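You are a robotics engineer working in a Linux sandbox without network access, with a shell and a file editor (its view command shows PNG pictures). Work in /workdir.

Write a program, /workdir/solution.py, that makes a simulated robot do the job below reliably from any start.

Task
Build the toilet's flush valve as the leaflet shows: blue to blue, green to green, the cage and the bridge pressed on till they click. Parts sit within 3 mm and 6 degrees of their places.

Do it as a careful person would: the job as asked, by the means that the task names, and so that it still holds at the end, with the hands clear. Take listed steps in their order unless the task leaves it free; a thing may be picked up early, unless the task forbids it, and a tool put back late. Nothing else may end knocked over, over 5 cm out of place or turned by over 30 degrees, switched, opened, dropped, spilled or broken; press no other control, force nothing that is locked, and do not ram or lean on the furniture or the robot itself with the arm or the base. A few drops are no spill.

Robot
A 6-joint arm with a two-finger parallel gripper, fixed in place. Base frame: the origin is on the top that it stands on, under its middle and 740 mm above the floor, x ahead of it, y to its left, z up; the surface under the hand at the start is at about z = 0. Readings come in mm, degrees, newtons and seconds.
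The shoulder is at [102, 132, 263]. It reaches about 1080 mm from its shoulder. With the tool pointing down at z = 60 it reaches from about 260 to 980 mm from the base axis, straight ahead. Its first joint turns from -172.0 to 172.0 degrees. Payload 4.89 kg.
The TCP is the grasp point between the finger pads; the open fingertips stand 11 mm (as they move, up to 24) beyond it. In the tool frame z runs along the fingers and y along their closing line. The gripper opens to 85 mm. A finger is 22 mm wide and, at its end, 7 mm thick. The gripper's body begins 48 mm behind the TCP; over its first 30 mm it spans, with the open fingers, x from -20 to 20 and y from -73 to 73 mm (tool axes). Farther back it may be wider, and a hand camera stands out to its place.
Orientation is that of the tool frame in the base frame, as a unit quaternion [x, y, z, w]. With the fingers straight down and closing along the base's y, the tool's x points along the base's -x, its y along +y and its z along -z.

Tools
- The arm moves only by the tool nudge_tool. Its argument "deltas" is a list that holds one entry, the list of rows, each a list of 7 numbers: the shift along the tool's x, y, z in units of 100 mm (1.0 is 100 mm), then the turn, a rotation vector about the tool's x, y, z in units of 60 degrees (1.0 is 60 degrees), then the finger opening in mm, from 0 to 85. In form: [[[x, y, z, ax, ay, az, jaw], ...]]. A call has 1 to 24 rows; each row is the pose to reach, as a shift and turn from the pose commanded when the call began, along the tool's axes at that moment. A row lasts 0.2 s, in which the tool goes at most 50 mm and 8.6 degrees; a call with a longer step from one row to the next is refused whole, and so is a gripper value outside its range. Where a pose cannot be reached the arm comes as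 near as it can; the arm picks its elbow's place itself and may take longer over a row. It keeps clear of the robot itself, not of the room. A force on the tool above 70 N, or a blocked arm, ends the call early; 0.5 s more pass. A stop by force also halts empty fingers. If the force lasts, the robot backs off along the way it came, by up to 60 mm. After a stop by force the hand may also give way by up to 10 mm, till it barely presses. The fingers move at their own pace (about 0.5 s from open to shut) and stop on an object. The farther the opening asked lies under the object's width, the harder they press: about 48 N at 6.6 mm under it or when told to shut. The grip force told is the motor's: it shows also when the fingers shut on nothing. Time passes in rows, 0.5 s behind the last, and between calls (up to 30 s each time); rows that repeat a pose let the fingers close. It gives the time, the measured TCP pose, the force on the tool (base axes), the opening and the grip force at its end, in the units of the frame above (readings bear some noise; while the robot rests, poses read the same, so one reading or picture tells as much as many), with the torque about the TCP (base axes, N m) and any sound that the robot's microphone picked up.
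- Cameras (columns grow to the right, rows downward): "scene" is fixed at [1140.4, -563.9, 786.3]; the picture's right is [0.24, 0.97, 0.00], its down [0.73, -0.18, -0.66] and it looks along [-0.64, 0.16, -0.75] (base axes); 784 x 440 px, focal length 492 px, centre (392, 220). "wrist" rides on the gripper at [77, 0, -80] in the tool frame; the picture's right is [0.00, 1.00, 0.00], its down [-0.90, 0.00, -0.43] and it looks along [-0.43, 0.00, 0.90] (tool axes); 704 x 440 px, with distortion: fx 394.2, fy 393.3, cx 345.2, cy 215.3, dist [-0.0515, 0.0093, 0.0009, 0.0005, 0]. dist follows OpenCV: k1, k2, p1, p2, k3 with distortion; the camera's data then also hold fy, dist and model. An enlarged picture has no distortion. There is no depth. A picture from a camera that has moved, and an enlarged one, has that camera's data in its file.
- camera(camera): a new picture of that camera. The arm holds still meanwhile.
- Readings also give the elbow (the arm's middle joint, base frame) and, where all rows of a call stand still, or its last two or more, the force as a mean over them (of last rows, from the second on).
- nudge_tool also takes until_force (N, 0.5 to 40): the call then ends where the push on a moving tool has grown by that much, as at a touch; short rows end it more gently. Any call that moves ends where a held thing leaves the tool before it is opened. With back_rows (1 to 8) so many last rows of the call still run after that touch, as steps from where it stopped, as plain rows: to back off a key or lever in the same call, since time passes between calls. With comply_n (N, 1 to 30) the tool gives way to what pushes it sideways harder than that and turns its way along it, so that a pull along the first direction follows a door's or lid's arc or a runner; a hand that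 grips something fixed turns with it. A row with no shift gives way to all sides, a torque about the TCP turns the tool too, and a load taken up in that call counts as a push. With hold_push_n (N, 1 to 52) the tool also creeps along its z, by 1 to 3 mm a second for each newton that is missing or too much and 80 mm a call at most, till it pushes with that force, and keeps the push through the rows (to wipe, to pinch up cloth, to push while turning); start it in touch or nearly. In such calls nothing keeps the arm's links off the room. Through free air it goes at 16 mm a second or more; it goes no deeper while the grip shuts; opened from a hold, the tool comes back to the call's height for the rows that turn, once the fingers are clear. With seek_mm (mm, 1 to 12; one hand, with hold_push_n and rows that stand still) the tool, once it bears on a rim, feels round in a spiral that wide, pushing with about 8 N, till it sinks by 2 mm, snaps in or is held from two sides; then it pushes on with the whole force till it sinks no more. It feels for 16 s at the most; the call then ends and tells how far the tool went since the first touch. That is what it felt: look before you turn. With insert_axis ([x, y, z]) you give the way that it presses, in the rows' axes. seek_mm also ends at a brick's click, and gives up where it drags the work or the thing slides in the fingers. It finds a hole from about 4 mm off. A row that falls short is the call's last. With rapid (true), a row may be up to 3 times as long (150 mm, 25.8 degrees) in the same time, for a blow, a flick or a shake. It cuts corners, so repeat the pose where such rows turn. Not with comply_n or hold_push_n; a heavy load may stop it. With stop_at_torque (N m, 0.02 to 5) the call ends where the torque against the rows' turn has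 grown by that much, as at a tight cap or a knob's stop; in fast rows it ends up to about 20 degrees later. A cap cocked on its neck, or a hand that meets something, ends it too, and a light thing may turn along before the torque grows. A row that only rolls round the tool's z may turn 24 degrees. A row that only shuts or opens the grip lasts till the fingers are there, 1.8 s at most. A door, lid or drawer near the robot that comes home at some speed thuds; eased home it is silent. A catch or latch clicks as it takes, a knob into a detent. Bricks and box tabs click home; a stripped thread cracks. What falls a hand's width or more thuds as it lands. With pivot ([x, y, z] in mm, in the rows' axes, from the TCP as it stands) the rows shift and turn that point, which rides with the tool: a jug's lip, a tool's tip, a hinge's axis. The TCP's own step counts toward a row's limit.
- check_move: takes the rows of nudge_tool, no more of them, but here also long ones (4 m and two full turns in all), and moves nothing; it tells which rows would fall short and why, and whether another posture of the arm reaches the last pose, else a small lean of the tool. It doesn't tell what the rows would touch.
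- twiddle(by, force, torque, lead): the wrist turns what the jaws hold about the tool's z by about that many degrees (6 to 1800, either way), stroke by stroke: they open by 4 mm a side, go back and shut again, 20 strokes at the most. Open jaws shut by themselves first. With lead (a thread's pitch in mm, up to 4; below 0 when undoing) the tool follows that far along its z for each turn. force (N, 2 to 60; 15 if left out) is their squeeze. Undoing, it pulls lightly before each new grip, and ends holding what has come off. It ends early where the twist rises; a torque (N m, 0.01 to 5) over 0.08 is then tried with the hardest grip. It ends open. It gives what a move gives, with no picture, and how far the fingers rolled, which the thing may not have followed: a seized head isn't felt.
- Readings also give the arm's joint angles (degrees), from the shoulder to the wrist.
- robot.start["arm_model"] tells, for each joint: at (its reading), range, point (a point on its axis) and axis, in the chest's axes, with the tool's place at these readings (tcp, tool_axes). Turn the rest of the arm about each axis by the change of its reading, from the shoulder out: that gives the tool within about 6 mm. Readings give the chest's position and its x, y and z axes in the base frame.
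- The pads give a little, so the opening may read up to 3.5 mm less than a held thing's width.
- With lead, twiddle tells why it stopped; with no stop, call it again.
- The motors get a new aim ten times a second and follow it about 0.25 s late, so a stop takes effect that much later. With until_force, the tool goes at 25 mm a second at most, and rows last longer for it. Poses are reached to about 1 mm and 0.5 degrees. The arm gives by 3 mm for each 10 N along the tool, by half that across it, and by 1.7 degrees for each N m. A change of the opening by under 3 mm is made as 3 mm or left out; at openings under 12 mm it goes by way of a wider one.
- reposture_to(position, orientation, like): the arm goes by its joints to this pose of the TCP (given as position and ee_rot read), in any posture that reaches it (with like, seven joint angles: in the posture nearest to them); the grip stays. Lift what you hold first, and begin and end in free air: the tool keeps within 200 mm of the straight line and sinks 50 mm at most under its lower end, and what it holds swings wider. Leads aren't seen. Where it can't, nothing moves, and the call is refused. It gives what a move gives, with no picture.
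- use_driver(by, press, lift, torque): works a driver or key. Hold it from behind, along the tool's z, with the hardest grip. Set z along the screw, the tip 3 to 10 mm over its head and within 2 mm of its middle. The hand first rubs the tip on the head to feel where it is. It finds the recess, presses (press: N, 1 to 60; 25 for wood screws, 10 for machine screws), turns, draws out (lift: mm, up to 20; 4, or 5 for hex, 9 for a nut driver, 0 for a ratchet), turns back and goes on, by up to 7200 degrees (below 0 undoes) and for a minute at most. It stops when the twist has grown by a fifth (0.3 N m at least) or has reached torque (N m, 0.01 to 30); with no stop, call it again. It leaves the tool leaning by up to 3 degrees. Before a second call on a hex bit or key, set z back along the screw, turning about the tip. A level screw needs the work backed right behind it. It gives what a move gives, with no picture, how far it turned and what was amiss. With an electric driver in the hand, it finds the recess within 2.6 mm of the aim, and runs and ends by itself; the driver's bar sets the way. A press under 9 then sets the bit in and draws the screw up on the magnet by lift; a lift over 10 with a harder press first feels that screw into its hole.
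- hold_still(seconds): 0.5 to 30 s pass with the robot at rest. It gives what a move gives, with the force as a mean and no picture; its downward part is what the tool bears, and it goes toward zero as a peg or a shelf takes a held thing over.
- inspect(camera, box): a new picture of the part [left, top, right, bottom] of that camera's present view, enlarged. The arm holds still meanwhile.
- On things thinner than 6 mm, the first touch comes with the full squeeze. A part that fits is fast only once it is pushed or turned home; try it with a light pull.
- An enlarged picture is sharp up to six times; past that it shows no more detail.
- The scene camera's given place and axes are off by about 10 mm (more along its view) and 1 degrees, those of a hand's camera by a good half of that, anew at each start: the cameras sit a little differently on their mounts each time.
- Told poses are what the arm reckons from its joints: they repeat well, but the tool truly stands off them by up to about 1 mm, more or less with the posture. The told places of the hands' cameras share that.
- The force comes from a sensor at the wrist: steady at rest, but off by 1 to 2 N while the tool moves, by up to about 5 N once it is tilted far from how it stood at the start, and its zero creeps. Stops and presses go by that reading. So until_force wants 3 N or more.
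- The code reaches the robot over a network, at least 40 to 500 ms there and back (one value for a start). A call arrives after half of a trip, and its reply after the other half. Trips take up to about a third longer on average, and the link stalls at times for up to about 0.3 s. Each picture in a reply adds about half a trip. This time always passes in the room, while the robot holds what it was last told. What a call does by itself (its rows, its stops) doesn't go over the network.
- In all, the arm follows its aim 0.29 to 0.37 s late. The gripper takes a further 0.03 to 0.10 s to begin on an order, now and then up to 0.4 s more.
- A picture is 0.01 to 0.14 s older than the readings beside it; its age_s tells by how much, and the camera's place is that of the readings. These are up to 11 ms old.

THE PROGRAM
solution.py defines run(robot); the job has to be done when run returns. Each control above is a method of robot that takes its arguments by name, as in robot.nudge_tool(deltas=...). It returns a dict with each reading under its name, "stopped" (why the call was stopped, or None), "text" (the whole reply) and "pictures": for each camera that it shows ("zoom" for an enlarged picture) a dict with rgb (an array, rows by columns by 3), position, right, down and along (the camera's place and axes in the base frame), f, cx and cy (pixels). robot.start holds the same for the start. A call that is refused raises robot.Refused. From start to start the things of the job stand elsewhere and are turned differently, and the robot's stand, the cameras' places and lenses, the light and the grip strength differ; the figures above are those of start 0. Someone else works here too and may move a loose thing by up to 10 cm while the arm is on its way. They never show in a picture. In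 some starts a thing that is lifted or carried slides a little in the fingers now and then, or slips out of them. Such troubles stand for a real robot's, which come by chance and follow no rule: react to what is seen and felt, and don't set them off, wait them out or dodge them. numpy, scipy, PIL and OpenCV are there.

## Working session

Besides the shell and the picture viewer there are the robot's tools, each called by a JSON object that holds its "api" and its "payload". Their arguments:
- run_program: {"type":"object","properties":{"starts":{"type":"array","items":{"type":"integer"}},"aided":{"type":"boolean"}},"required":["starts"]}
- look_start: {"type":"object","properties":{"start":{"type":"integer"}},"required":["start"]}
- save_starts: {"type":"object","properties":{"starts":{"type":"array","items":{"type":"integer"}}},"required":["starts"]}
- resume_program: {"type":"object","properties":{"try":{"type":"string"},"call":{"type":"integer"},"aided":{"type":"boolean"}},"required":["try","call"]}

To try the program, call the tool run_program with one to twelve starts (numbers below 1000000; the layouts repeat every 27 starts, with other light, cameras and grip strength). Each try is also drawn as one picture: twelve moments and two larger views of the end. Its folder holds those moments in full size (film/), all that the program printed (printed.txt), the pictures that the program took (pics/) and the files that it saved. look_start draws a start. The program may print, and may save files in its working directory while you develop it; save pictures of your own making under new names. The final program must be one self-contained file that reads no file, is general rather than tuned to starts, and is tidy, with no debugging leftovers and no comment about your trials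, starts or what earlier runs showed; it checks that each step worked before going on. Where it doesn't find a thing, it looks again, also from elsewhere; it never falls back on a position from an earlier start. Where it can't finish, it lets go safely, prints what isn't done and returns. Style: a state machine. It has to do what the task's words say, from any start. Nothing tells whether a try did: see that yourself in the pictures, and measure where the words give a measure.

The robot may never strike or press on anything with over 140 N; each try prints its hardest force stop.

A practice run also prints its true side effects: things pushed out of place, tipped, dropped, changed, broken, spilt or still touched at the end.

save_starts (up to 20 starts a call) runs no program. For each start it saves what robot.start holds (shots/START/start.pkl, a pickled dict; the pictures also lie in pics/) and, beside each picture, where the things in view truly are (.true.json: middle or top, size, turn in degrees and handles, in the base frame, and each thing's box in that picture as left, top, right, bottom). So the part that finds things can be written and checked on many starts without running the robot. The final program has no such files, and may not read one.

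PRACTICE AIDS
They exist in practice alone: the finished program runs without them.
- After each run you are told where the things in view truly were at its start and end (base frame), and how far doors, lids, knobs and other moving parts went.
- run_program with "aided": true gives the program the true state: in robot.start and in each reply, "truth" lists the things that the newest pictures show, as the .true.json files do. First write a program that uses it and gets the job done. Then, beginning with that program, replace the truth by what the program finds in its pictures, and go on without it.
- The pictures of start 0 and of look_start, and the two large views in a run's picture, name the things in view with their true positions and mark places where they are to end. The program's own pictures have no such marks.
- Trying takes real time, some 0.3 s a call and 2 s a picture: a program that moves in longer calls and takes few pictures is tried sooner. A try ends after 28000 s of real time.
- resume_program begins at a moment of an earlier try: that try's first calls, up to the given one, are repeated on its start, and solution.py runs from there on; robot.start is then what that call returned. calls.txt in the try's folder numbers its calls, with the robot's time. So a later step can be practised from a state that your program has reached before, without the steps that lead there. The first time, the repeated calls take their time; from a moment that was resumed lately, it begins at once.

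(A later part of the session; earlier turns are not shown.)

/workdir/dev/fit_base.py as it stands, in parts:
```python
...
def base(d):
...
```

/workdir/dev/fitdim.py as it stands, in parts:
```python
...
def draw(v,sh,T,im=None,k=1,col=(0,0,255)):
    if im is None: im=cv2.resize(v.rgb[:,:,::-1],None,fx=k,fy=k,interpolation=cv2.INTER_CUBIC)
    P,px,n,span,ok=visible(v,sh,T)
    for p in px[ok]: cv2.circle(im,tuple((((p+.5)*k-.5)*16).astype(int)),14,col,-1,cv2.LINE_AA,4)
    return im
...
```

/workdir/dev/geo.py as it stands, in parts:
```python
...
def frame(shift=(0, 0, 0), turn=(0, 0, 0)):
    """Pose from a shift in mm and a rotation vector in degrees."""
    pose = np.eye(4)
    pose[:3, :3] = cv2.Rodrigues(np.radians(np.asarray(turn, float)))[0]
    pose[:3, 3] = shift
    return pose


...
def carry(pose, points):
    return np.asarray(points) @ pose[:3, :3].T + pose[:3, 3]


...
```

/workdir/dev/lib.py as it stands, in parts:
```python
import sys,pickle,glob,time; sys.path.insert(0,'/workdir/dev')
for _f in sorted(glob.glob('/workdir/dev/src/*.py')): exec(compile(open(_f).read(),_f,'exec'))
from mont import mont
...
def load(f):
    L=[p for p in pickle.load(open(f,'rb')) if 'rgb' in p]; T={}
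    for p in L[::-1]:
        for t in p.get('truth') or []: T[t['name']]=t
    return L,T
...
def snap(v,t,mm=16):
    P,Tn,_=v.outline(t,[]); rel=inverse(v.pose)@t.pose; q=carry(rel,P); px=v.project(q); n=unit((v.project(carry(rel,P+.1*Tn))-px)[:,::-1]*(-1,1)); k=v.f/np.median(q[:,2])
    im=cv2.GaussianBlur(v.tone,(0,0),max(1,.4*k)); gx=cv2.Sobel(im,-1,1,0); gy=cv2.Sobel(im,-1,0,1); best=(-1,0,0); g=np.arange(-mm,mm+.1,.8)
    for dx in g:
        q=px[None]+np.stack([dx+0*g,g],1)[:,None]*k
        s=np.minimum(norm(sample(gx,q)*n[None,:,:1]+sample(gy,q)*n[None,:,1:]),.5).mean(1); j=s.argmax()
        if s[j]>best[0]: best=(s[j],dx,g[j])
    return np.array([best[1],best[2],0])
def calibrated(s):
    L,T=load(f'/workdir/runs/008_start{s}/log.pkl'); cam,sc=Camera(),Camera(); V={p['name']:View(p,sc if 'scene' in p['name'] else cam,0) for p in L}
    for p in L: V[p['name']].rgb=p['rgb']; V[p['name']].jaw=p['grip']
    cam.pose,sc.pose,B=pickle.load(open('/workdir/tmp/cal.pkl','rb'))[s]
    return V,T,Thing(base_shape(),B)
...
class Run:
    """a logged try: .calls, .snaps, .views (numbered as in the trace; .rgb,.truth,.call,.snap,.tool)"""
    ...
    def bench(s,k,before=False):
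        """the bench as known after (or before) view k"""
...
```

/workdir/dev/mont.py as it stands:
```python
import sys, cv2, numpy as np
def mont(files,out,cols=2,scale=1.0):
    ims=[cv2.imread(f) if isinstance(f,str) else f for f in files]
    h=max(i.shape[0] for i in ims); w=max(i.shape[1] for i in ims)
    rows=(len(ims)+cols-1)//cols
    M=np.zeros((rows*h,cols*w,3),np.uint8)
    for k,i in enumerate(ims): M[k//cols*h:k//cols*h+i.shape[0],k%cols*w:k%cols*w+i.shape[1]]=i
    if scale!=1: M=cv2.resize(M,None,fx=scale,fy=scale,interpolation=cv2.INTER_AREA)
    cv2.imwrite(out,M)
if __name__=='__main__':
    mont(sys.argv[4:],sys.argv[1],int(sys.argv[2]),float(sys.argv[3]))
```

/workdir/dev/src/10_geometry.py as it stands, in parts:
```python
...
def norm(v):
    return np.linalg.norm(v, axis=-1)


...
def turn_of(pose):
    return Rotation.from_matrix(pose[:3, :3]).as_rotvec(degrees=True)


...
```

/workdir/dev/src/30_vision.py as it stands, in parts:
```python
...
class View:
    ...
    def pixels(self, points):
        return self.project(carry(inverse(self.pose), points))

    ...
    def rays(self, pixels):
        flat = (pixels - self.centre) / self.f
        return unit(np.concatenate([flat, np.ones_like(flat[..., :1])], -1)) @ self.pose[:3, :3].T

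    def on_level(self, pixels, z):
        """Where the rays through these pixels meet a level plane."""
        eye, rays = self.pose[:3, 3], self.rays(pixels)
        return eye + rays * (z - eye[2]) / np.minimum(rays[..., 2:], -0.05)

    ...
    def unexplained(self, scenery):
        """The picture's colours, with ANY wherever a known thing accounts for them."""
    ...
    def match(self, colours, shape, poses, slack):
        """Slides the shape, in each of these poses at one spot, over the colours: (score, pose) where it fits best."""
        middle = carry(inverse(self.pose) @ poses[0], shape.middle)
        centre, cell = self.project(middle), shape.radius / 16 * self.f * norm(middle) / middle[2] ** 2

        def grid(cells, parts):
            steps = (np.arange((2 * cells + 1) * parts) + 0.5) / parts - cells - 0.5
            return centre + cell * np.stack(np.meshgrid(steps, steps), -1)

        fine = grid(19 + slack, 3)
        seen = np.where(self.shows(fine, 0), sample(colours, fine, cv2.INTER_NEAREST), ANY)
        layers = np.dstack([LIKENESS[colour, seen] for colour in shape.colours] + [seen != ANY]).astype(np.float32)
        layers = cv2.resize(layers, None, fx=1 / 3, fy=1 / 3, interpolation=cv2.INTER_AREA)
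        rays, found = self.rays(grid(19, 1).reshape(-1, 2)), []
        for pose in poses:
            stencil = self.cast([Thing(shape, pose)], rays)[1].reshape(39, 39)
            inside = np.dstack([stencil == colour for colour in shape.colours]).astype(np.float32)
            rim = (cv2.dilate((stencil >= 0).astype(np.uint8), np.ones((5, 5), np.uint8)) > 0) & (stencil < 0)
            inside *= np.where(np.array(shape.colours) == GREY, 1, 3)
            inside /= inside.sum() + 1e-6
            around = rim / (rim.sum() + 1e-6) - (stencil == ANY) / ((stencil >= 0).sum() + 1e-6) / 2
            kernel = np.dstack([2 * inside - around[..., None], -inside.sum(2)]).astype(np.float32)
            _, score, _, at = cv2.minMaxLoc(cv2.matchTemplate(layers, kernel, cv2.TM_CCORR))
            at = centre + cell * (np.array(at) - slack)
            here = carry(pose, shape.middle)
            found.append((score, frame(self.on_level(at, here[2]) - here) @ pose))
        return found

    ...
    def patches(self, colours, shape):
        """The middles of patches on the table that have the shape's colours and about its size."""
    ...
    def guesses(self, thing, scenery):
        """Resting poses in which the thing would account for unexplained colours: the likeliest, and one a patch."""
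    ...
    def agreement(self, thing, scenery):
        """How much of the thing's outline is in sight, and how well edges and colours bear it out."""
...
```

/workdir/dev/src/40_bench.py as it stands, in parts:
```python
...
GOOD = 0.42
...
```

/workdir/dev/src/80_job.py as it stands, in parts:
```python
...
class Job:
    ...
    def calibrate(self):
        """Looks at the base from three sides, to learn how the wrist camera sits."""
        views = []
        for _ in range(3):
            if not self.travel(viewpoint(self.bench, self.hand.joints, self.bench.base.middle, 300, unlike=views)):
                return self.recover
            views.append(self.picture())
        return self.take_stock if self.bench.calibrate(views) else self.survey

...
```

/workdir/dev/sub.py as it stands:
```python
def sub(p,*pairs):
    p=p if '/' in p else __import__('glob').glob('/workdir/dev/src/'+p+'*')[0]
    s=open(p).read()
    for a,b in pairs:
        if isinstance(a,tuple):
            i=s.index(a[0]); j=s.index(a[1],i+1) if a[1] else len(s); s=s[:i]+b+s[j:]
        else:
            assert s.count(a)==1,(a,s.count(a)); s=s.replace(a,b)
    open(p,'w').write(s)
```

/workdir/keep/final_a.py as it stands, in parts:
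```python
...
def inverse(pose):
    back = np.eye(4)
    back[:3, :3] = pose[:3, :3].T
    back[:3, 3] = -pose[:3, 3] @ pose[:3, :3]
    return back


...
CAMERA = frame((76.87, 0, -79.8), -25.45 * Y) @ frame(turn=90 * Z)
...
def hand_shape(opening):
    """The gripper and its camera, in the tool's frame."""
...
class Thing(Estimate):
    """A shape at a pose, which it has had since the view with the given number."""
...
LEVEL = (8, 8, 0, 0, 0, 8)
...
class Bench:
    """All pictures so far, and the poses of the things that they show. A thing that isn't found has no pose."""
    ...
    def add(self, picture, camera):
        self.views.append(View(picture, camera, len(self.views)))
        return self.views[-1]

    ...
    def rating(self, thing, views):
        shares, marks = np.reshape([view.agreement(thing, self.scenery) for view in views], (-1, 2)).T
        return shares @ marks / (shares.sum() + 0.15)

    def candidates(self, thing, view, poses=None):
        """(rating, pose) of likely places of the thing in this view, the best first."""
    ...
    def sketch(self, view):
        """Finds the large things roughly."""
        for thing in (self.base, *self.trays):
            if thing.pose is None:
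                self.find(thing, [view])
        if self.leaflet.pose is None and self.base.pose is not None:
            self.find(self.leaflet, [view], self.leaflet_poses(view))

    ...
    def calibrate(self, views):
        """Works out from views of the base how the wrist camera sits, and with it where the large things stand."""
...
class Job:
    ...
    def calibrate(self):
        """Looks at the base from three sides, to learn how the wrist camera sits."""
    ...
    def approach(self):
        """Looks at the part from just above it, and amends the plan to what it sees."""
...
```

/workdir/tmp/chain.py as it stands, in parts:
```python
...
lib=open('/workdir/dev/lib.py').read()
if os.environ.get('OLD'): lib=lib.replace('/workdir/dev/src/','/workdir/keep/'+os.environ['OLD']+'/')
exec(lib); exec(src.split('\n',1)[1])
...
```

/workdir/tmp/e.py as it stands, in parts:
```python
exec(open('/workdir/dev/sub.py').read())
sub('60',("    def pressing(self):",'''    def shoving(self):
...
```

View /workdir/runs/024_start42/film.png

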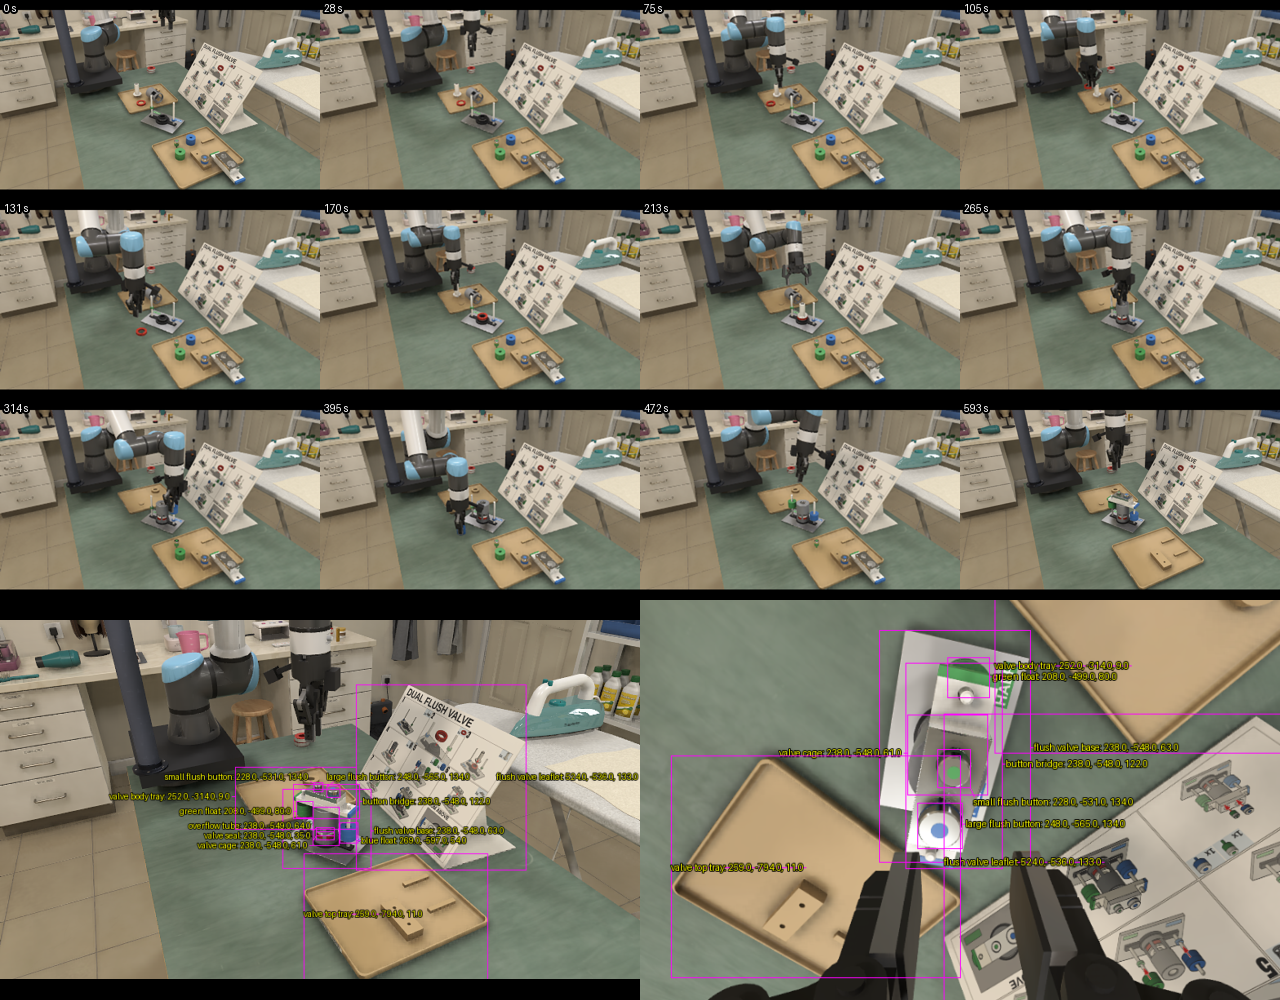

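View /workdir/runs/024_start41/film.png

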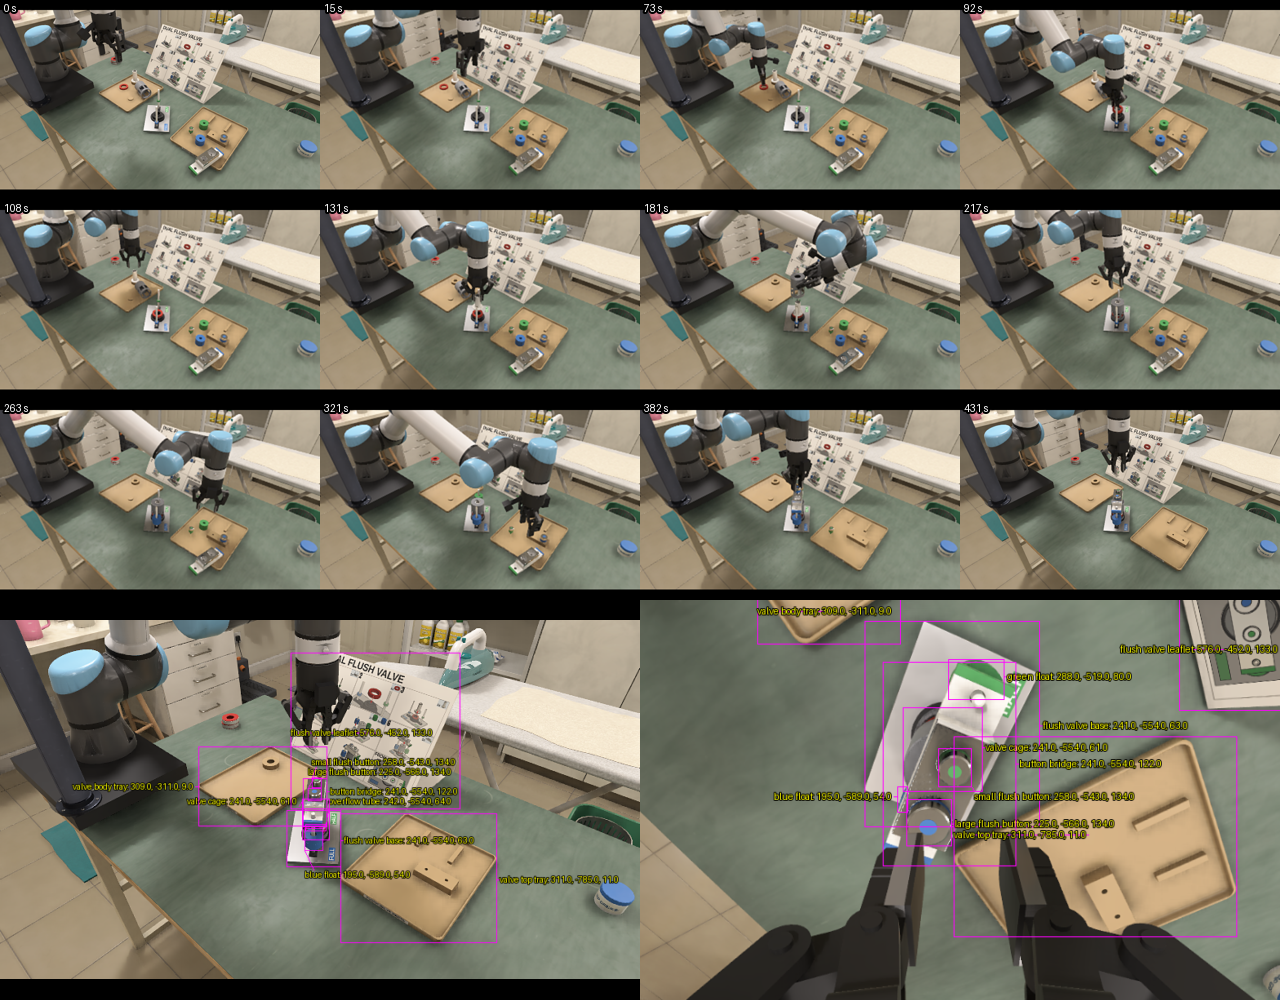

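```bash
cd /workdir; ls runs/024_start42/pics | head -6; ls runs/024_start42/pics | wc -l; cat runs/024_start42/pics/$(ls runs/024_start42/pics | grep json | sed -n 5p) | head -30; cat > tmp/sheet.py <<'P'
import sys,glob,cv2,numpy as np,os
d=sys.argv[1]; a,b=(int(sys.argv[2]),int(sys.argv[3])) if len(sys.argv)>2 else (0,999)
F=sorted(glob.glob(f'/workdir/runs/{d}/pics/*.png'))[a:b]; W,H=256,160; cols=6; T=[]
for i,f in enumerate(F):
    im=cv2.resize(cv2.imread(f),(W,H),interpolation=cv2.INTER_AREA); cv2.putText(im,f'{a+i} '+os.path.basename(f)[:9],(3,14),0,.45,(0,255,255),1); T.append(im)
T+=[np.zeros((H,W,3),np.uint8)]*(-len(T)%cols)
cv2.imwrite('/workdir/tmp/sheet.png',np.vstack([np.hstack(T[i:i+cols]) for i in range(0,len(T),cols)])); print(len(F))
P
python3 tmp/sheet.py 024_start42 5 47
```

```text
000_scene.json
000_scene.png
000_wrist.json
000_wrist.png
001_scene.json
001_scene.png
106
{"position": [298.3, -471.3, 344.5], "right": [0.8669, -0.4984, 0.0043], "down": [-0.451, -0.7809, 0.432], "along": [-0.2119, -0.3764, -0.9019], "f": 374.6, "cx": 345.3, "cy": 216.6, "age_s": 0.046}42
```

View /workdir/tmp/sheet.png

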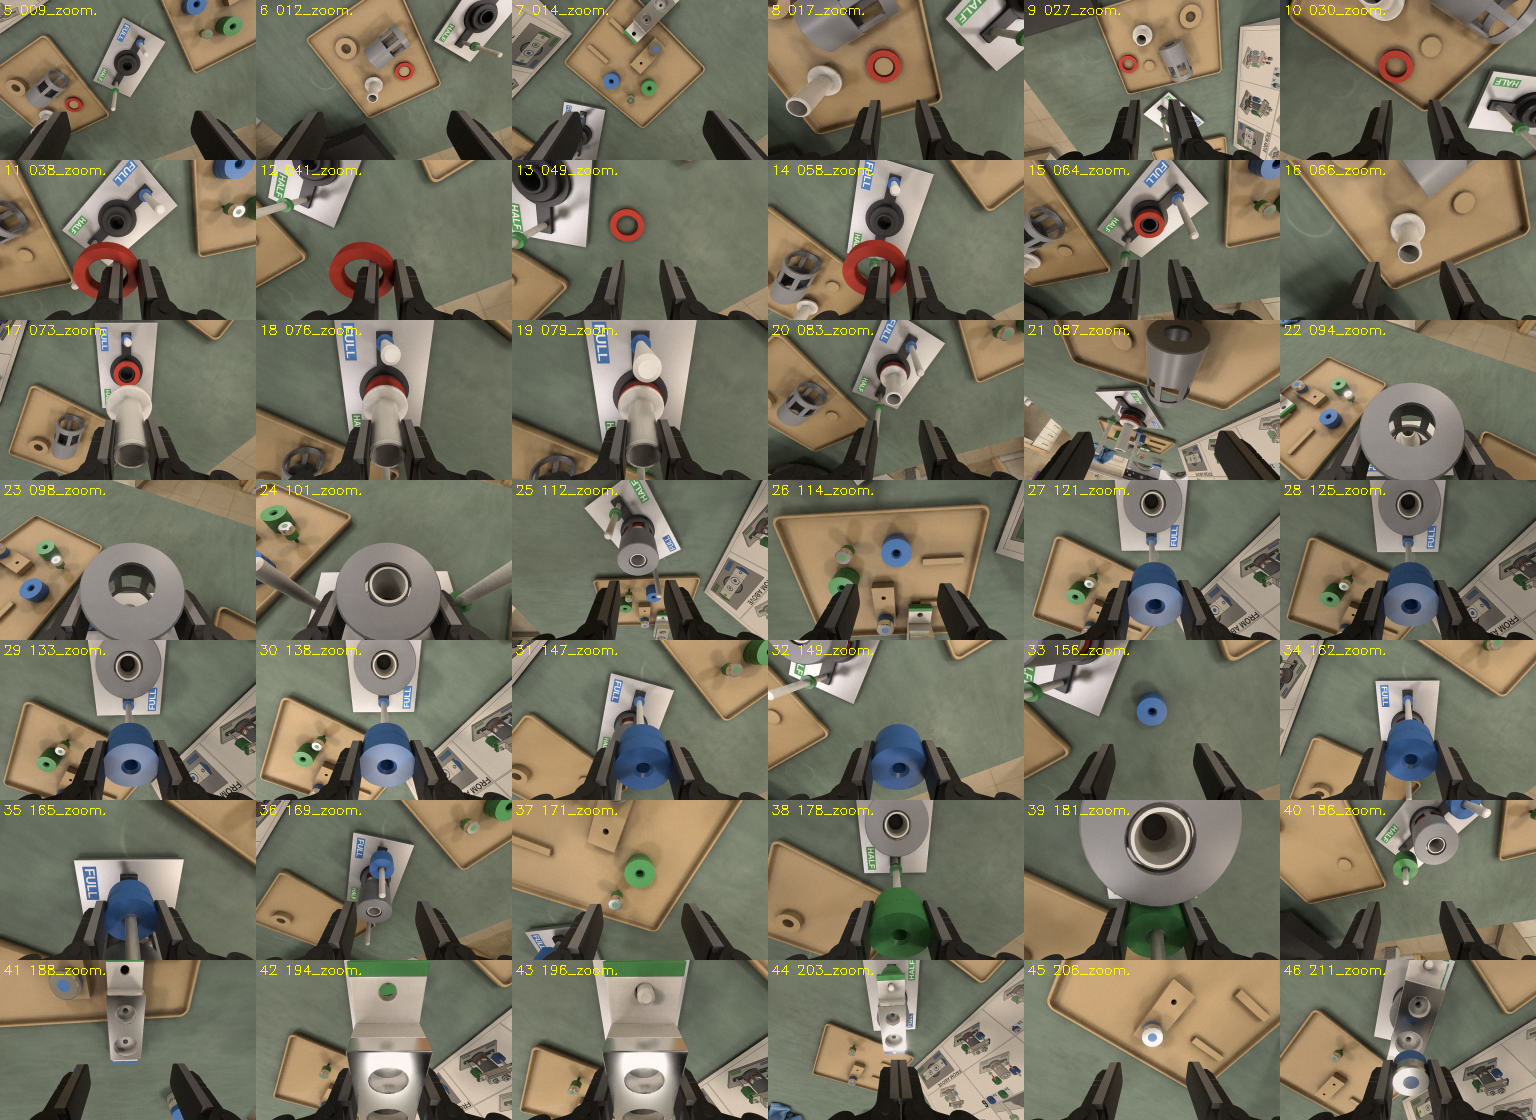

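```bash
cd /workdir; for d in runs/024_start*; do echo "$d $(ls $d/pics/*zoom.png | wc -l) zoom $(ls $d/pics/*scene.png | wc -l) scene; $(grep -c reposture $d/calls.txt) reposture"; done; python3 tmp/sheet.py 024_start39 7 61; cp tmp/sheet.png tmp/sheet39.png; python3 tmp/sheet.py 024_start26 7 61; cp tmp/sheet.png tmp/sheet26.png
```

```text
runs/024_start20 41 zoom 2 scene; 1 reposture
runs/024_start21 42 zoom 3 scene; 0 reposture
runs/024_start22 46 zoom 3 scene; 1 reposture
runs/024_start23 41 zoom 2 scene; 0 reposture
runs/024_start24 41 zoom 2 scene; 0 reposture
runs/024_start25 43 zoom 2 scene; 0 reposture
runs/024_start26 48 zoom 4 scene; 1 reposture
runs/024_start39 47 zoom 2 scene; 1 reposture
runs/024_start41 43 zoom 2 scene; 1 reposture
runs/024_start42 50 zoom 2 scene; 0 reposture
43
46
```

View /workdir/tmp/sheet39.png

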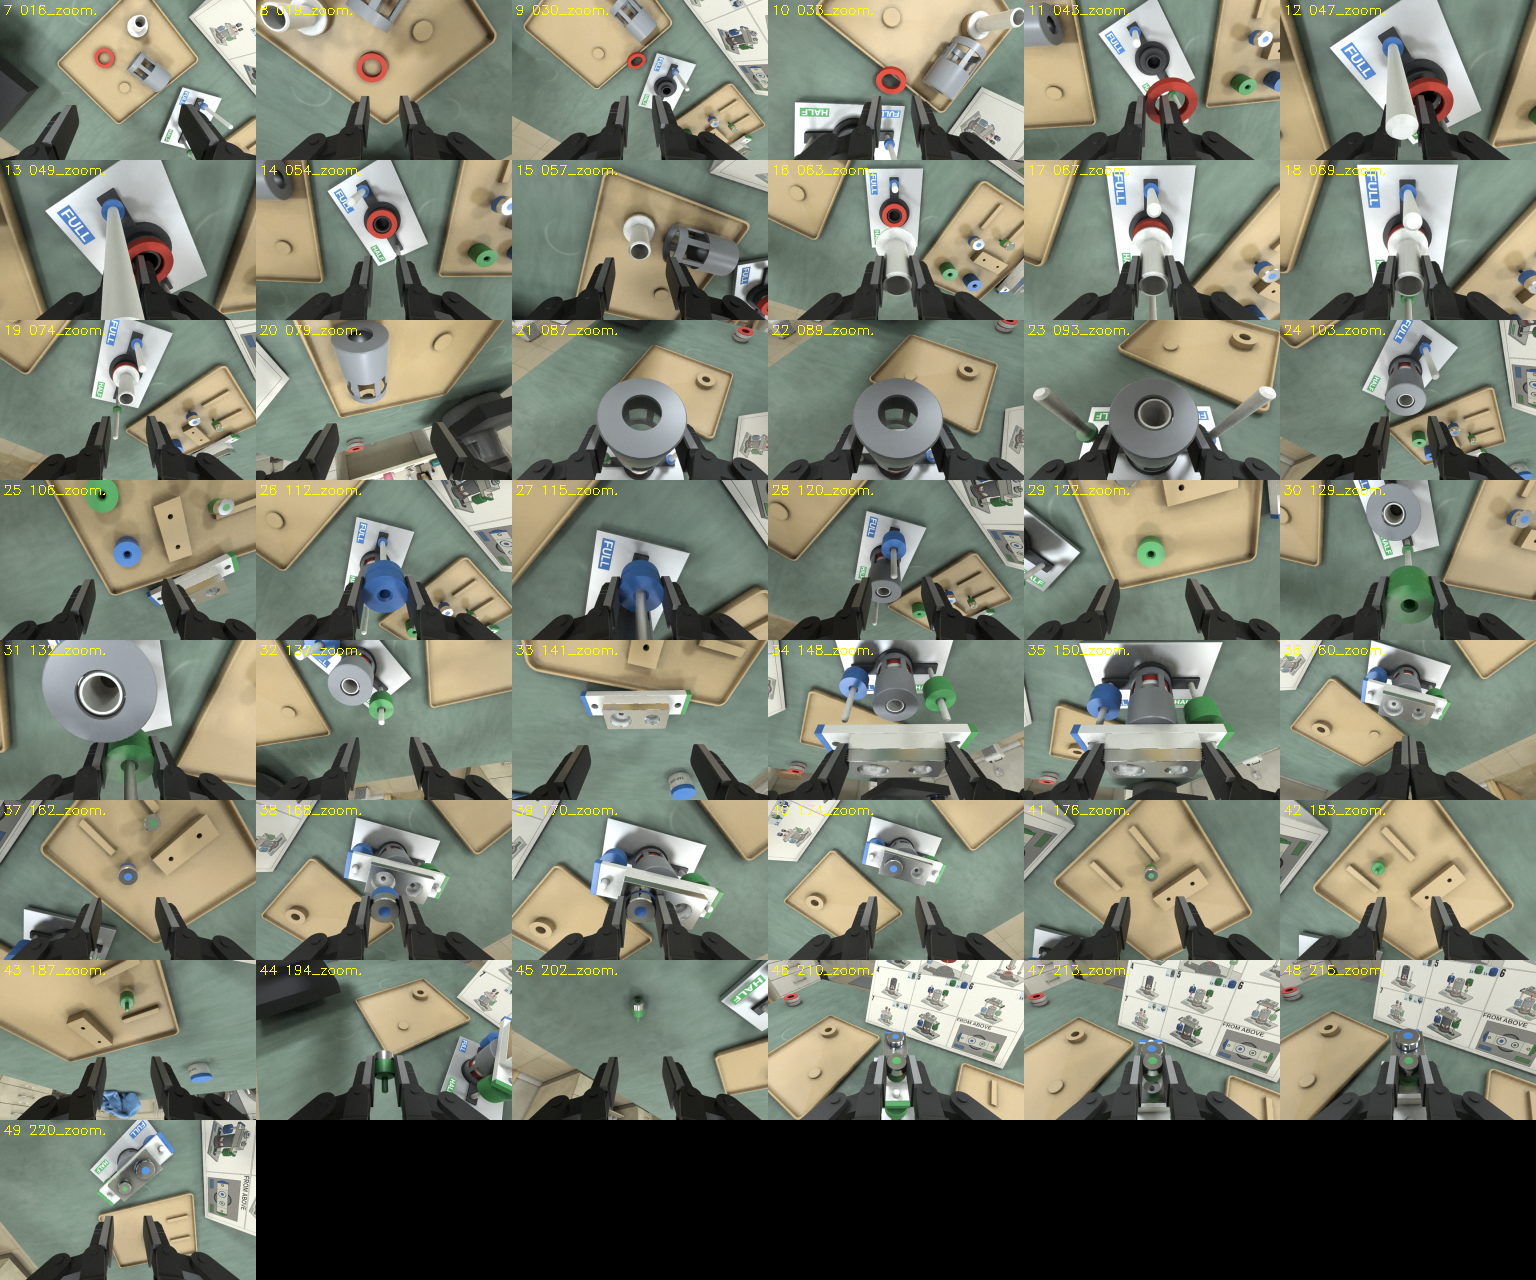

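View /workdir/tmp/sheet26.png

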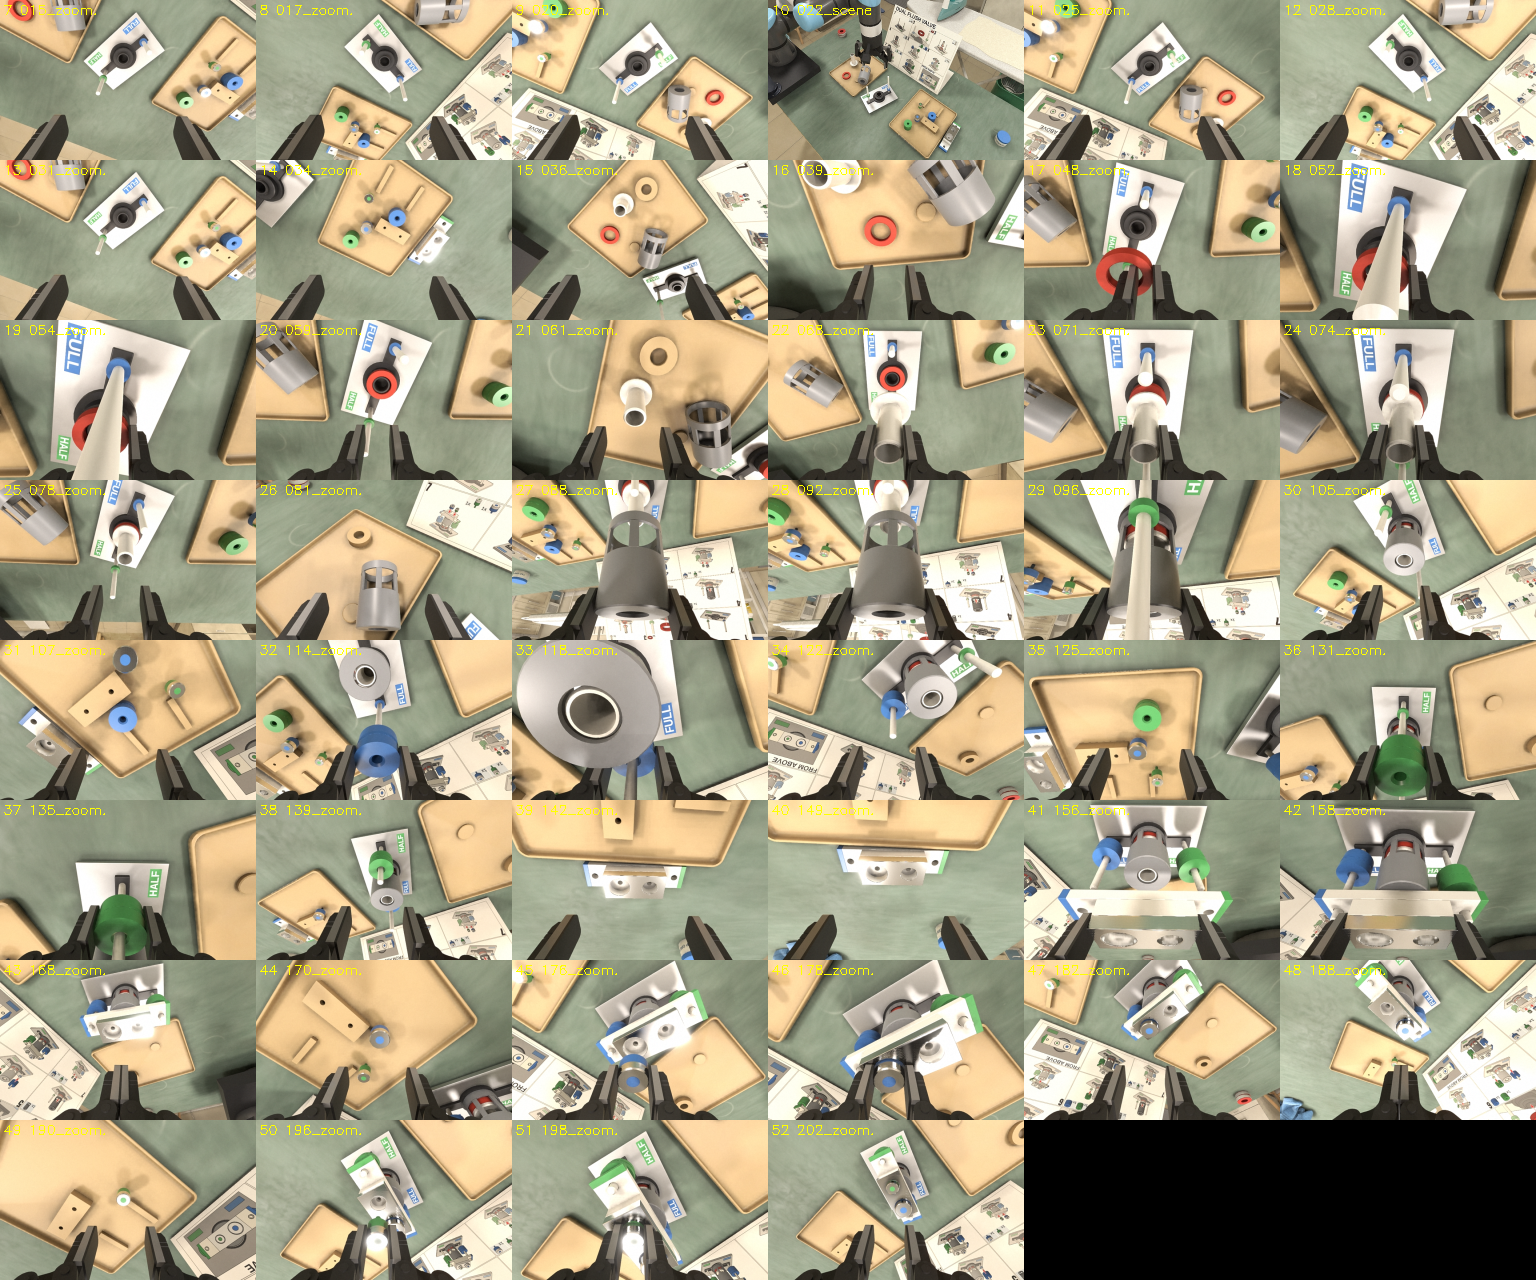

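```bash
cd /workdir
cat > tmp/cal26.py <<'P'
exec(open('/workdir/dev/lib.py').read())
import json
def pic(f):
    d=json.load(open(f[:-3]+'json')); d['rgb']=np.ascontiguousarray(cv2.imread(f)[:,:,::-1]); return d
for run in sys.argv[1:]:
    F=sorted(glob.glob(f'/workdir/runs/{run}/pics/*.png'))[2:]
    i=next(k for k,f in enumerate(F) if 'zoom' in f)
    b=Bench(); b.sketch(b.add(pic(F[i-1]),b.scene_camera)); V=[]
    for f in F[i:i+3]:
        v=b.add(pic(f),b.wrist_camera); v.hand=[Thing(hand_shape(85),v.told@inverse(CAMERA))]; V.append(v)
    b.base.doubt=(8,8,8,.5,.5,8); C=[b.candidates(b.base,v)[:2] for v in V]; b.base.doubt=LEVEL
    print(run,[[round(float(r),2) for r,_ in c] for c in C],b.calibrate(V),[round(float(b.rating(b.base,[v])),2) for v in V],'sat',[round(float((cv2.imread(f).min(2)>250).mean()),3) for f in F[i:i+3]])
P
python3 tmp/cal26.py 024_start2{6,0,1,2,3,4,5} 024_start{39,41,42}; ls runs/024_start26/pics/*.png | head -14 | xargs -n1 basename | tr '\n' ' '
```

```text
024_start26 [[0.64, 0.25], [0.18, 0.14], [0.1, 0.09]] False [0.22, 0.23, 0.23] sat [0.036, 0.018, 0.024]
024_start20 [[0.67, 0.65], [0.67, 0.32], [0.66, 0.14]] True [0.67, 0.67, 0.66] sat [0.0, 0.0, 0.0]
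024_start21 [[0.64, 0.17], [0.62, 0.2], [0.64, 0.18]] True [0.64, 0.62, 0.64] sat [0.011, 0.004, 0.02]
024_start22 [[0.65, 0.48], [0.67, 0.32], [0.65, 0.65]] True [0.66, 0.67, 0.65] sat [0.006, 0.004, 0.001]
024_start23 [[0.65, 0.65], [0.64, 0.04], [0.67, 0.1]] True [0.65, 0.64, 0.67] sat [0.021, 0.0, 0.001]
024_start24 [[0.63, 0.43], [0.63, 0.63], [0.63, 0.43]] True [0.63, 0.63, 0.63] sat [0.0, 0.002, 0.0]
024_start25 [[0.66, 0.46], [0.66, 0.46], [0.64, 0.44]] True [0.66, 0.66, 0.64] sat [0.0, 0.0, 0.0]
024_start39 [[0.66, 0.45], [0.62, 0.31], [0.66, 0.44]] True [0.66, 0.62, 0.66] sat [0.0, 0.0, 0.001]
024_start41 [[0.66, 0.66], [0.63, 0.43], [0.65, 0.65]] True [0.66, 0.63, 0.65] sat [0.008, 0.0, 0.002]
024_start42 [[0.66, 0.23], [0.67, 0.46], [0.67, 0.45]] True [0.66, 0.67, 0.67] sat [0.0, 0.001, 0.0]
000_scene.png 000_wrist.png 001_scene.png 005_zoom.png 008_zoom.png 011_zoom.png 012_scene.png 015_zoom.png 017_zoom.png 020_zoom.png 022_scene.png 025_zoom.png 028_zoom.png 031_zoom.png 
```

```bash
cd /workdir; cat > tmp/cal26b.py <<'P'
exec(open('/workdir/tmp/cal26.py').read().split('for run in')[0])
F=sorted(glob.glob('/workdir/runs/024_start26/pics/*.png'))[2:]
b=Bench(); b.sketch(b.add(pic(F[0]),b.scene_camera)); T=[]
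print(b.base.middle,[t.pose is not None for t in (b.leaflet,*b.trays)])
pal=np.array([(60,110,60),(90,160,210),(0,0,255),(255,80,0),(0,255,0),(190,190,190),(0,0,0)],np.uint8)
for f in F[1:4]:
    v=b.add(pic(f),b.wrist_camera); v.hand=[Thing(hand_shape(85),v.told@inverse(CAMERA))]
    kept=b.base.pose; b.base.pose=None; C=v.unexplained(b.scenery); S=v.patches(C,b.base.shape); G=v.guesses(b.base,b.scenery); b.base.pose=kept
    im=pal[C]; 
    for s in S: cv2.circle(im,tuple(v.pixels(s).astype(int)),8,(255,0,255),2)
    print(np.round(S)[:,:2].tolist(),'tint',b.wrist_camera.tint,[(np.round(carry(g,b.base.shape.middle)[:2]).tolist(),round(turn_of(g)[2])) for g in G[:4]])
    print('  from rough',[round(float(r),2) for r,_ in b.candidates(b.base,v,[kept])])
    T.append(np.vstack([cv2.resize(draw(v,[b.base],pic(f)['rgb']),(440,275)),cv2.resize(im,(440,275))]))
cv2.imwrite('/workdir/tmp/o.png',np.hstack(T))
P
python3 tmp/cal26b.py
```

```text
[ 265.06 -543.52   63.  ] [True, True, True]
[[287.0, -530.0], [311.0, -387.0], [335.0, -792.0], [168.0, -506.0], [406.0, -554.0], [311.0, -649.0]] tint 0.10266319274902387 [([278.0, -535.0], 160), ([340.0, -337.0], 70), ([298.0, -812.0], 155), ([313.0, -801.0], 175)]
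  from rough [0.23]
[[287.0, -554.0], [335.0, -912.0], [335.0, -387.0], [311.0, -792.0], [168.0, -530.0]] tint 0.09923829078674366 [([334.0, -351.0], -150), ([313.0, -381.0], -5), ([320.0, -377.0], 10), ([334.0, -351.0], 30)]
  from rough [0.51]
[[263.0, -530.0], [287.0, -816.0], [311.0, -935.0], [406.0, -840.0], [382.0, -554.0], [311.0, -697.0], [72.0, -888.0]] tint 0.10533477306365982 [([319.0, -363.0], -160), ([316.0, -372.0], -175), ([275.0, -791.0], -130), ([243.0, -835.0], -105)]
  from rough [0.54]
```

View /workdir/tmp/o.png

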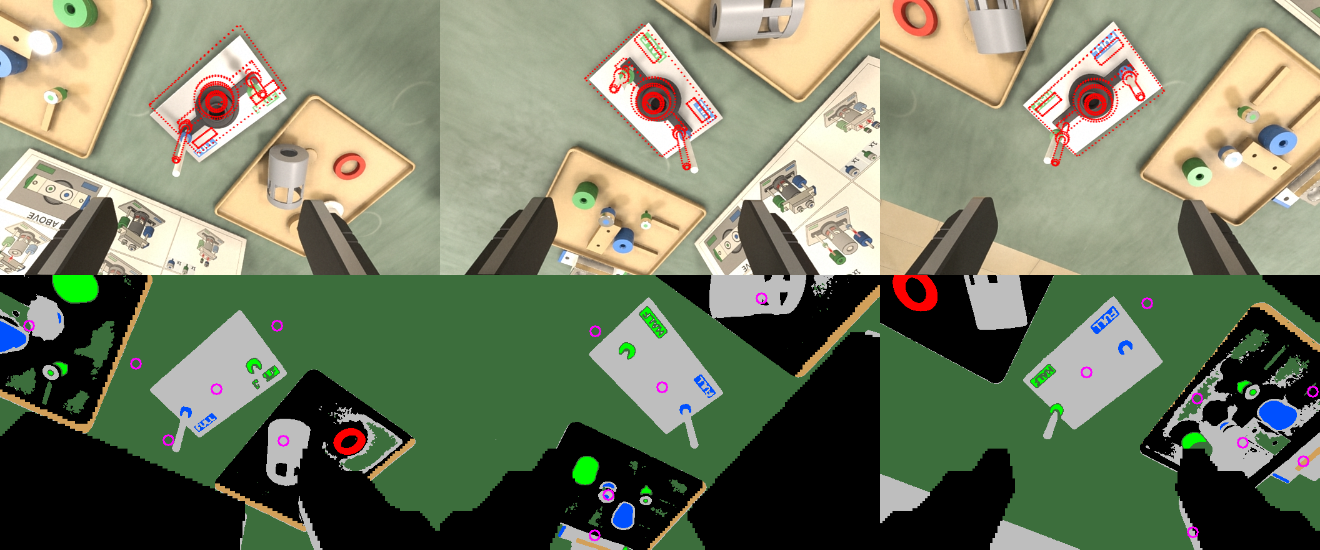

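```bash
cd /workdir; cat > tmp/cal26c.py <<'P'
exec(open('/workdir/tmp/cal26.py').read().split('for run in')[0])
F=sorted(glob.glob('/workdir/runs/024_start26/pics/*.png'))[2:]
b=Bench(); b.sketch(b.add(pic(F[0]),b.scene_camera)); kept=b.base.pose; b.base.pose=None; sh=b.base.shape
for f in F[1:4]:
    v=b.add(pic(f),b.wrist_camera); v.hand=[Thing(hand_shape(85),v.told@inverse(CAMERA))]
    C=v.unexplained(b.scenery); S=v.patches(C,sh)
    for spot in S[:3]:
        place=v.on_level(v.pixels(spot),63); poses=[frame(place,y*Z)@frame(-sh.middle) for y in range(0,360,15)]
        M=sorted(v.match(C,sh,poses,14),key=first,reverse=True)[:3]
        print('  ',spot[:2].round(),[(round(s,2),carry(p,sh.middle)[:2].round().tolist(),round(turn_of(p)[2])) for s,p in M])
    G=v.guesses(b.base,b.scenery); print([(np.round(carry(g,sh.middle)[:2]).tolist(),round(turn_of(g)[2])) for g in G if norm(carry(g,sh.middle)-(271,-536,63))<60],len(G))
    b.base.doubt=(8,8,8,.5,.5,8); print('cands',[(round(float(r),2),carry(p,sh.middle).round().tolist(),round(turn_of(p)[2])) for r,p in b.candidates(b.base,v) if norm(carry(p,sh.middle)-(271,-536,63))<60])
P
python3 tmp/cal26c.py
```

```text
   [ 287. -530.] [(0.15, [278.0, -535.0], 165), (0.02, [274.0, -529.0], 150), (0.01, [278.0, -535.0], -15)]
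   [ 311. -387.] [(0.14, [340.0, -337.0], 75), (0.13, [336.0, -329.0], 60), (0.13, [323.0, -351.0], -150)]
   [ 335. -792.] [(0.05, [303.0, -802.0], 150), (0.02, [307.0, -792.0], 180), (0.01, [298.0, -793.0], 165)]
[([278.0, -535.0], 160), ([277.0, -548.0], 150)] 12
cands [(0.64, [275.0, -537.0, 71.0], 160), (0.25, [278.0, -544.0, 50.0], 148)]
   [ 287. -554.] [(0.2, [306.0, -412.0], 0), (0.19, [306.0, -412.0], 15), (0.17, [306.0, -412.0], -165)]
   [ 335. -912.] [(0.06, [369.0, -989.0], 0), (0.04, [341.0, -1025.0], 90), (0.03, [308.0, -966.0], -15)]
   [ 335. -387.] [(0.19, [331.0, -362.0], -150), (0.19, [331.0, -362.0], 30), (0.15, [337.0, -367.0], -165)]
[] 14
cands []
   [ 263. -530.] [(0.18, [307.0, -402.0], 180), (0.18, [307.0, -402.0], -165), (0.17, [307.0, -402.0], 15)]
   [ 287. -816.] [(0.02, [299.0, -817.0], 180), (-0.0, [259.0, -794.0], -105), (-0.01, [283.0, -834.0], 135)]
   [ 311. -935.] [(0.0, [395.0, -982.0], 45), (0.0, [462.0, -870.0], -135), (0.0, [256.0, -1210.0], -150)]
[] 15
cands []
```

```bash
cd /workdir; cat > tmp/refind.py <<'P'
# offline: can base / parts be found from scratch in single wrist views?  usage: refind.py k n
import os
lib=open('/workdir/dev/lib.py').read()
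if os.environ.get('OLD'): lib=lib.replace('/workdir/dev/src/','/workdir/keep/'+os.environ['OLD']+'/')
exec(lib)
import collections
D=sorted(glob.glob('/workdir/runs/019_*')+glob.glob('/workdir/runs/02[1-3]_*')); D=[d for d in D if os.path.exists(d+'/log.pkl')]
tot=collections.Counter(); miss=[]
for d in D[int(sys.argv[1])::int(sys.argv[2])]:
    R=Run(d); ks=[k for k,v in enumerate(R.views) if v.hand and v.snap['state'] in('calibrate','check','take_stock','search') and v.snap['base'] is not None]
    for k in ks:
        try: b=R.bench(max(k,5))
        except Exception: continue
        v=R.views[k]
        things=[b.base] if v.snap['state'] in('calibrate','check') else [p for p in b.parts if p.pose is not None]
        for t in things:
            share,mark=v.agreement(t,b.scenery)
            if share<.5 or mark<.5: continue
            true=t.pose; mid=t.middle; t.pose=None; C=b.candidates(t,v); t.pose=true
            ok=bool(C) and C[0][0]>GOOD and norm(carry(C[0][1],t.shape.middle)-mid)<6
            kind=(t.name=='base' and v.snap['state']) or 'part'; tot[kind]+=1; tot[kind+' miss']+=not ok
            if not ok: miss.append(f"{d[14:].replace('_start','/')}:{k}:{t.name.replace(' ','_')}")
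    del R
print(dict(tot)); print(*miss)
P
python3 - <<'P'
exec(open('/workdir/dev/sub.py').read())
sub('30',('''        rays, found = self.rays(grid(19, 1).reshape(-1, 2)), []
''','''        rays, found = self.rays(grid(19, 1).reshape(-1, 2)), []
        remoteness = 0.01 * norm(grid(slack, 1) - centre) / cell
'''),('cv2.minMaxLoc(cv2.matchTemplate(layers, kernel, cv2.TM_CCORR))','cv2.minMaxLoc(cv2.matchTemplate(layers, kernel, cv2.TM_CCORR) - remoteness)'))
P
python3 tmp/cal26.py 024_start26; (OLD=src023 OMP_NUM_THREADS=1 timeout 560 python3 tmp/refind.py 0 2 > tmp/rf_old.txt 2>&1 & OMP_NUM_THREADS=1 timeout 560 python3 tmp/refind.py 0 2 > tmp/rf_new.txt 2>&1; wait); cat tmp/rf_old.txt tmp/rf_new.txt
```

```text
024_start26 [[0.64, 0.45], [0.64, 0.2], [0.65, 0.13]] True [0.65, 0.64, 0.65] sat [0.036, 0.018, 0.024]
{'calibrate': 42, 'calibrate miss': 2, 'part': 116, 'part miss': 4, 'check': 100, 'check miss': 17}
019/15:21:base 019/15:29:base 019/15:37:base 019/18:20:base 019/18:24:base 019/28:2:base 019/28:4:bridge 019/34:15:base 019/40:4:bridge 021/27:15:base 021/27:28:base 021/35:5:bridge 021/55:2:base 021/55:4:bridge 021/55:10:base 021/55:26:base 021/55:30:base 021/55:43:base 022/148:22:base 022/148:37:base 023/229:22:base 023/88:24:base 023/88:42:base
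{'calibrate': 42, 'calibrate miss': 2, 'part': 116, 'part miss': 4, 'check': 100, 'check miss': 14}
019/15:21:base 019/15:29:base 019/15:37:base 019/18:20:base 019/18:24:base 019/28:2:base 019/28:4:bridge 019/40:4:bridge 021/27:28:base 021/35:5:bridge 021/55:2:base 021/55:4:bridge 021/55:10:base 021/55:26:base 021/55:30:base 021/55:43:base 022/148:22:base 023/229:22:base 023/88:24:base 023/88:42:base
```

```bash
cd /workdir; cat > tmp/rf2.py <<'P'
exec(open('/workdir/dev/lib.py').read())
T=[]; last=None
pal=np.array([(60,110,60),(90,160,210),(0,0,255),(255,80,0),(0,255,0),(190,190,190),(0,0,0)],np.uint8)
for a in sys.argv[1:]:
    run,k,_=a.split(':'); k=int(k)
    if run!=last: R=Run(run.replace('/','_start')); last=run
    b=R.bench(max(k,5)); v=R.views[k]; t=b.base; true=t.pose; mid=t.middle; sh=t.shape; share,mark=v.agreement(t,b.scenery); t.pose=None
    C=v.unexplained(b.scenery); S=v.patches(C,sh); G=v.guesses(t,b.scenery)
    near=[(round(float(norm(carry(g,sh.middle)-mid))),round(turn_of(inverse(true)@g)[2])) for g in G if norm(carry(g,sh.middle)-mid)<70]
    cand=[(round(float(r),2),round(float(norm(carry(p,sh.middle)-mid))),round(turn_of(inverse(true)@p)[2])) for r,p in b.candidates(t,v)[:2]]
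    print(a,'share %.2f'%share,'patch px',[int(norm(v.pixels(s)-v.pixels(mid))) for s in S[:4]],'true score %.2f'%v.match(C,sh,[true],1)[0][0],'guess',near[:4],'cand',cand)
    im=pal[C]
    for s in S: cv2.circle(im,tuple(v.pixels(s).astype(int)),8,(255,0,255),2)
    T.append(np.vstack([cv2.resize(v.rgb[:,:,::-1],(256,160)),cv2.resize(im,(256,160))]))
cv2.imwrite('/workdir/tmp/o.png',np.hstack(T[:6]))
P
python3 tmp/rf2.py 019/28:2:b 021/55:2:b 021/55:10:b 021/55:26:b 019/15:21:b 023/88:42:b 023/88:24:b 019/18:20:b 021/27:28:b
```

```text
019/28:2:b share 1.00 patch px [] true score 0.35 guess [] cand []
021/55:2:b share 1.00 patch px [] true score 0.37 guess [] cand []
021/55:10:b share 0.73 patch px [] true score 0.36 guess [] cand []
021/55:26:b share 0.83 patch px [] true score 0.41 guess [] cand []
019/15:21:b share 0.53 patch px [] true score 0.17 guess [] cand []
023/88:42:b share 0.90 patch px [] true score 0.43 guess [] cand []
023/88:24:b share 0.74 patch px [396] true score 0.35 guess [] cand [(0.07, 300, -160), (0.06, 272, -145)]
019/18:20:b share 0.51 patch px [] true score 0.22 guess [] cand []
021/27:28:b share 0.85 patch px [] true score 0.13 guess [] cand []
```

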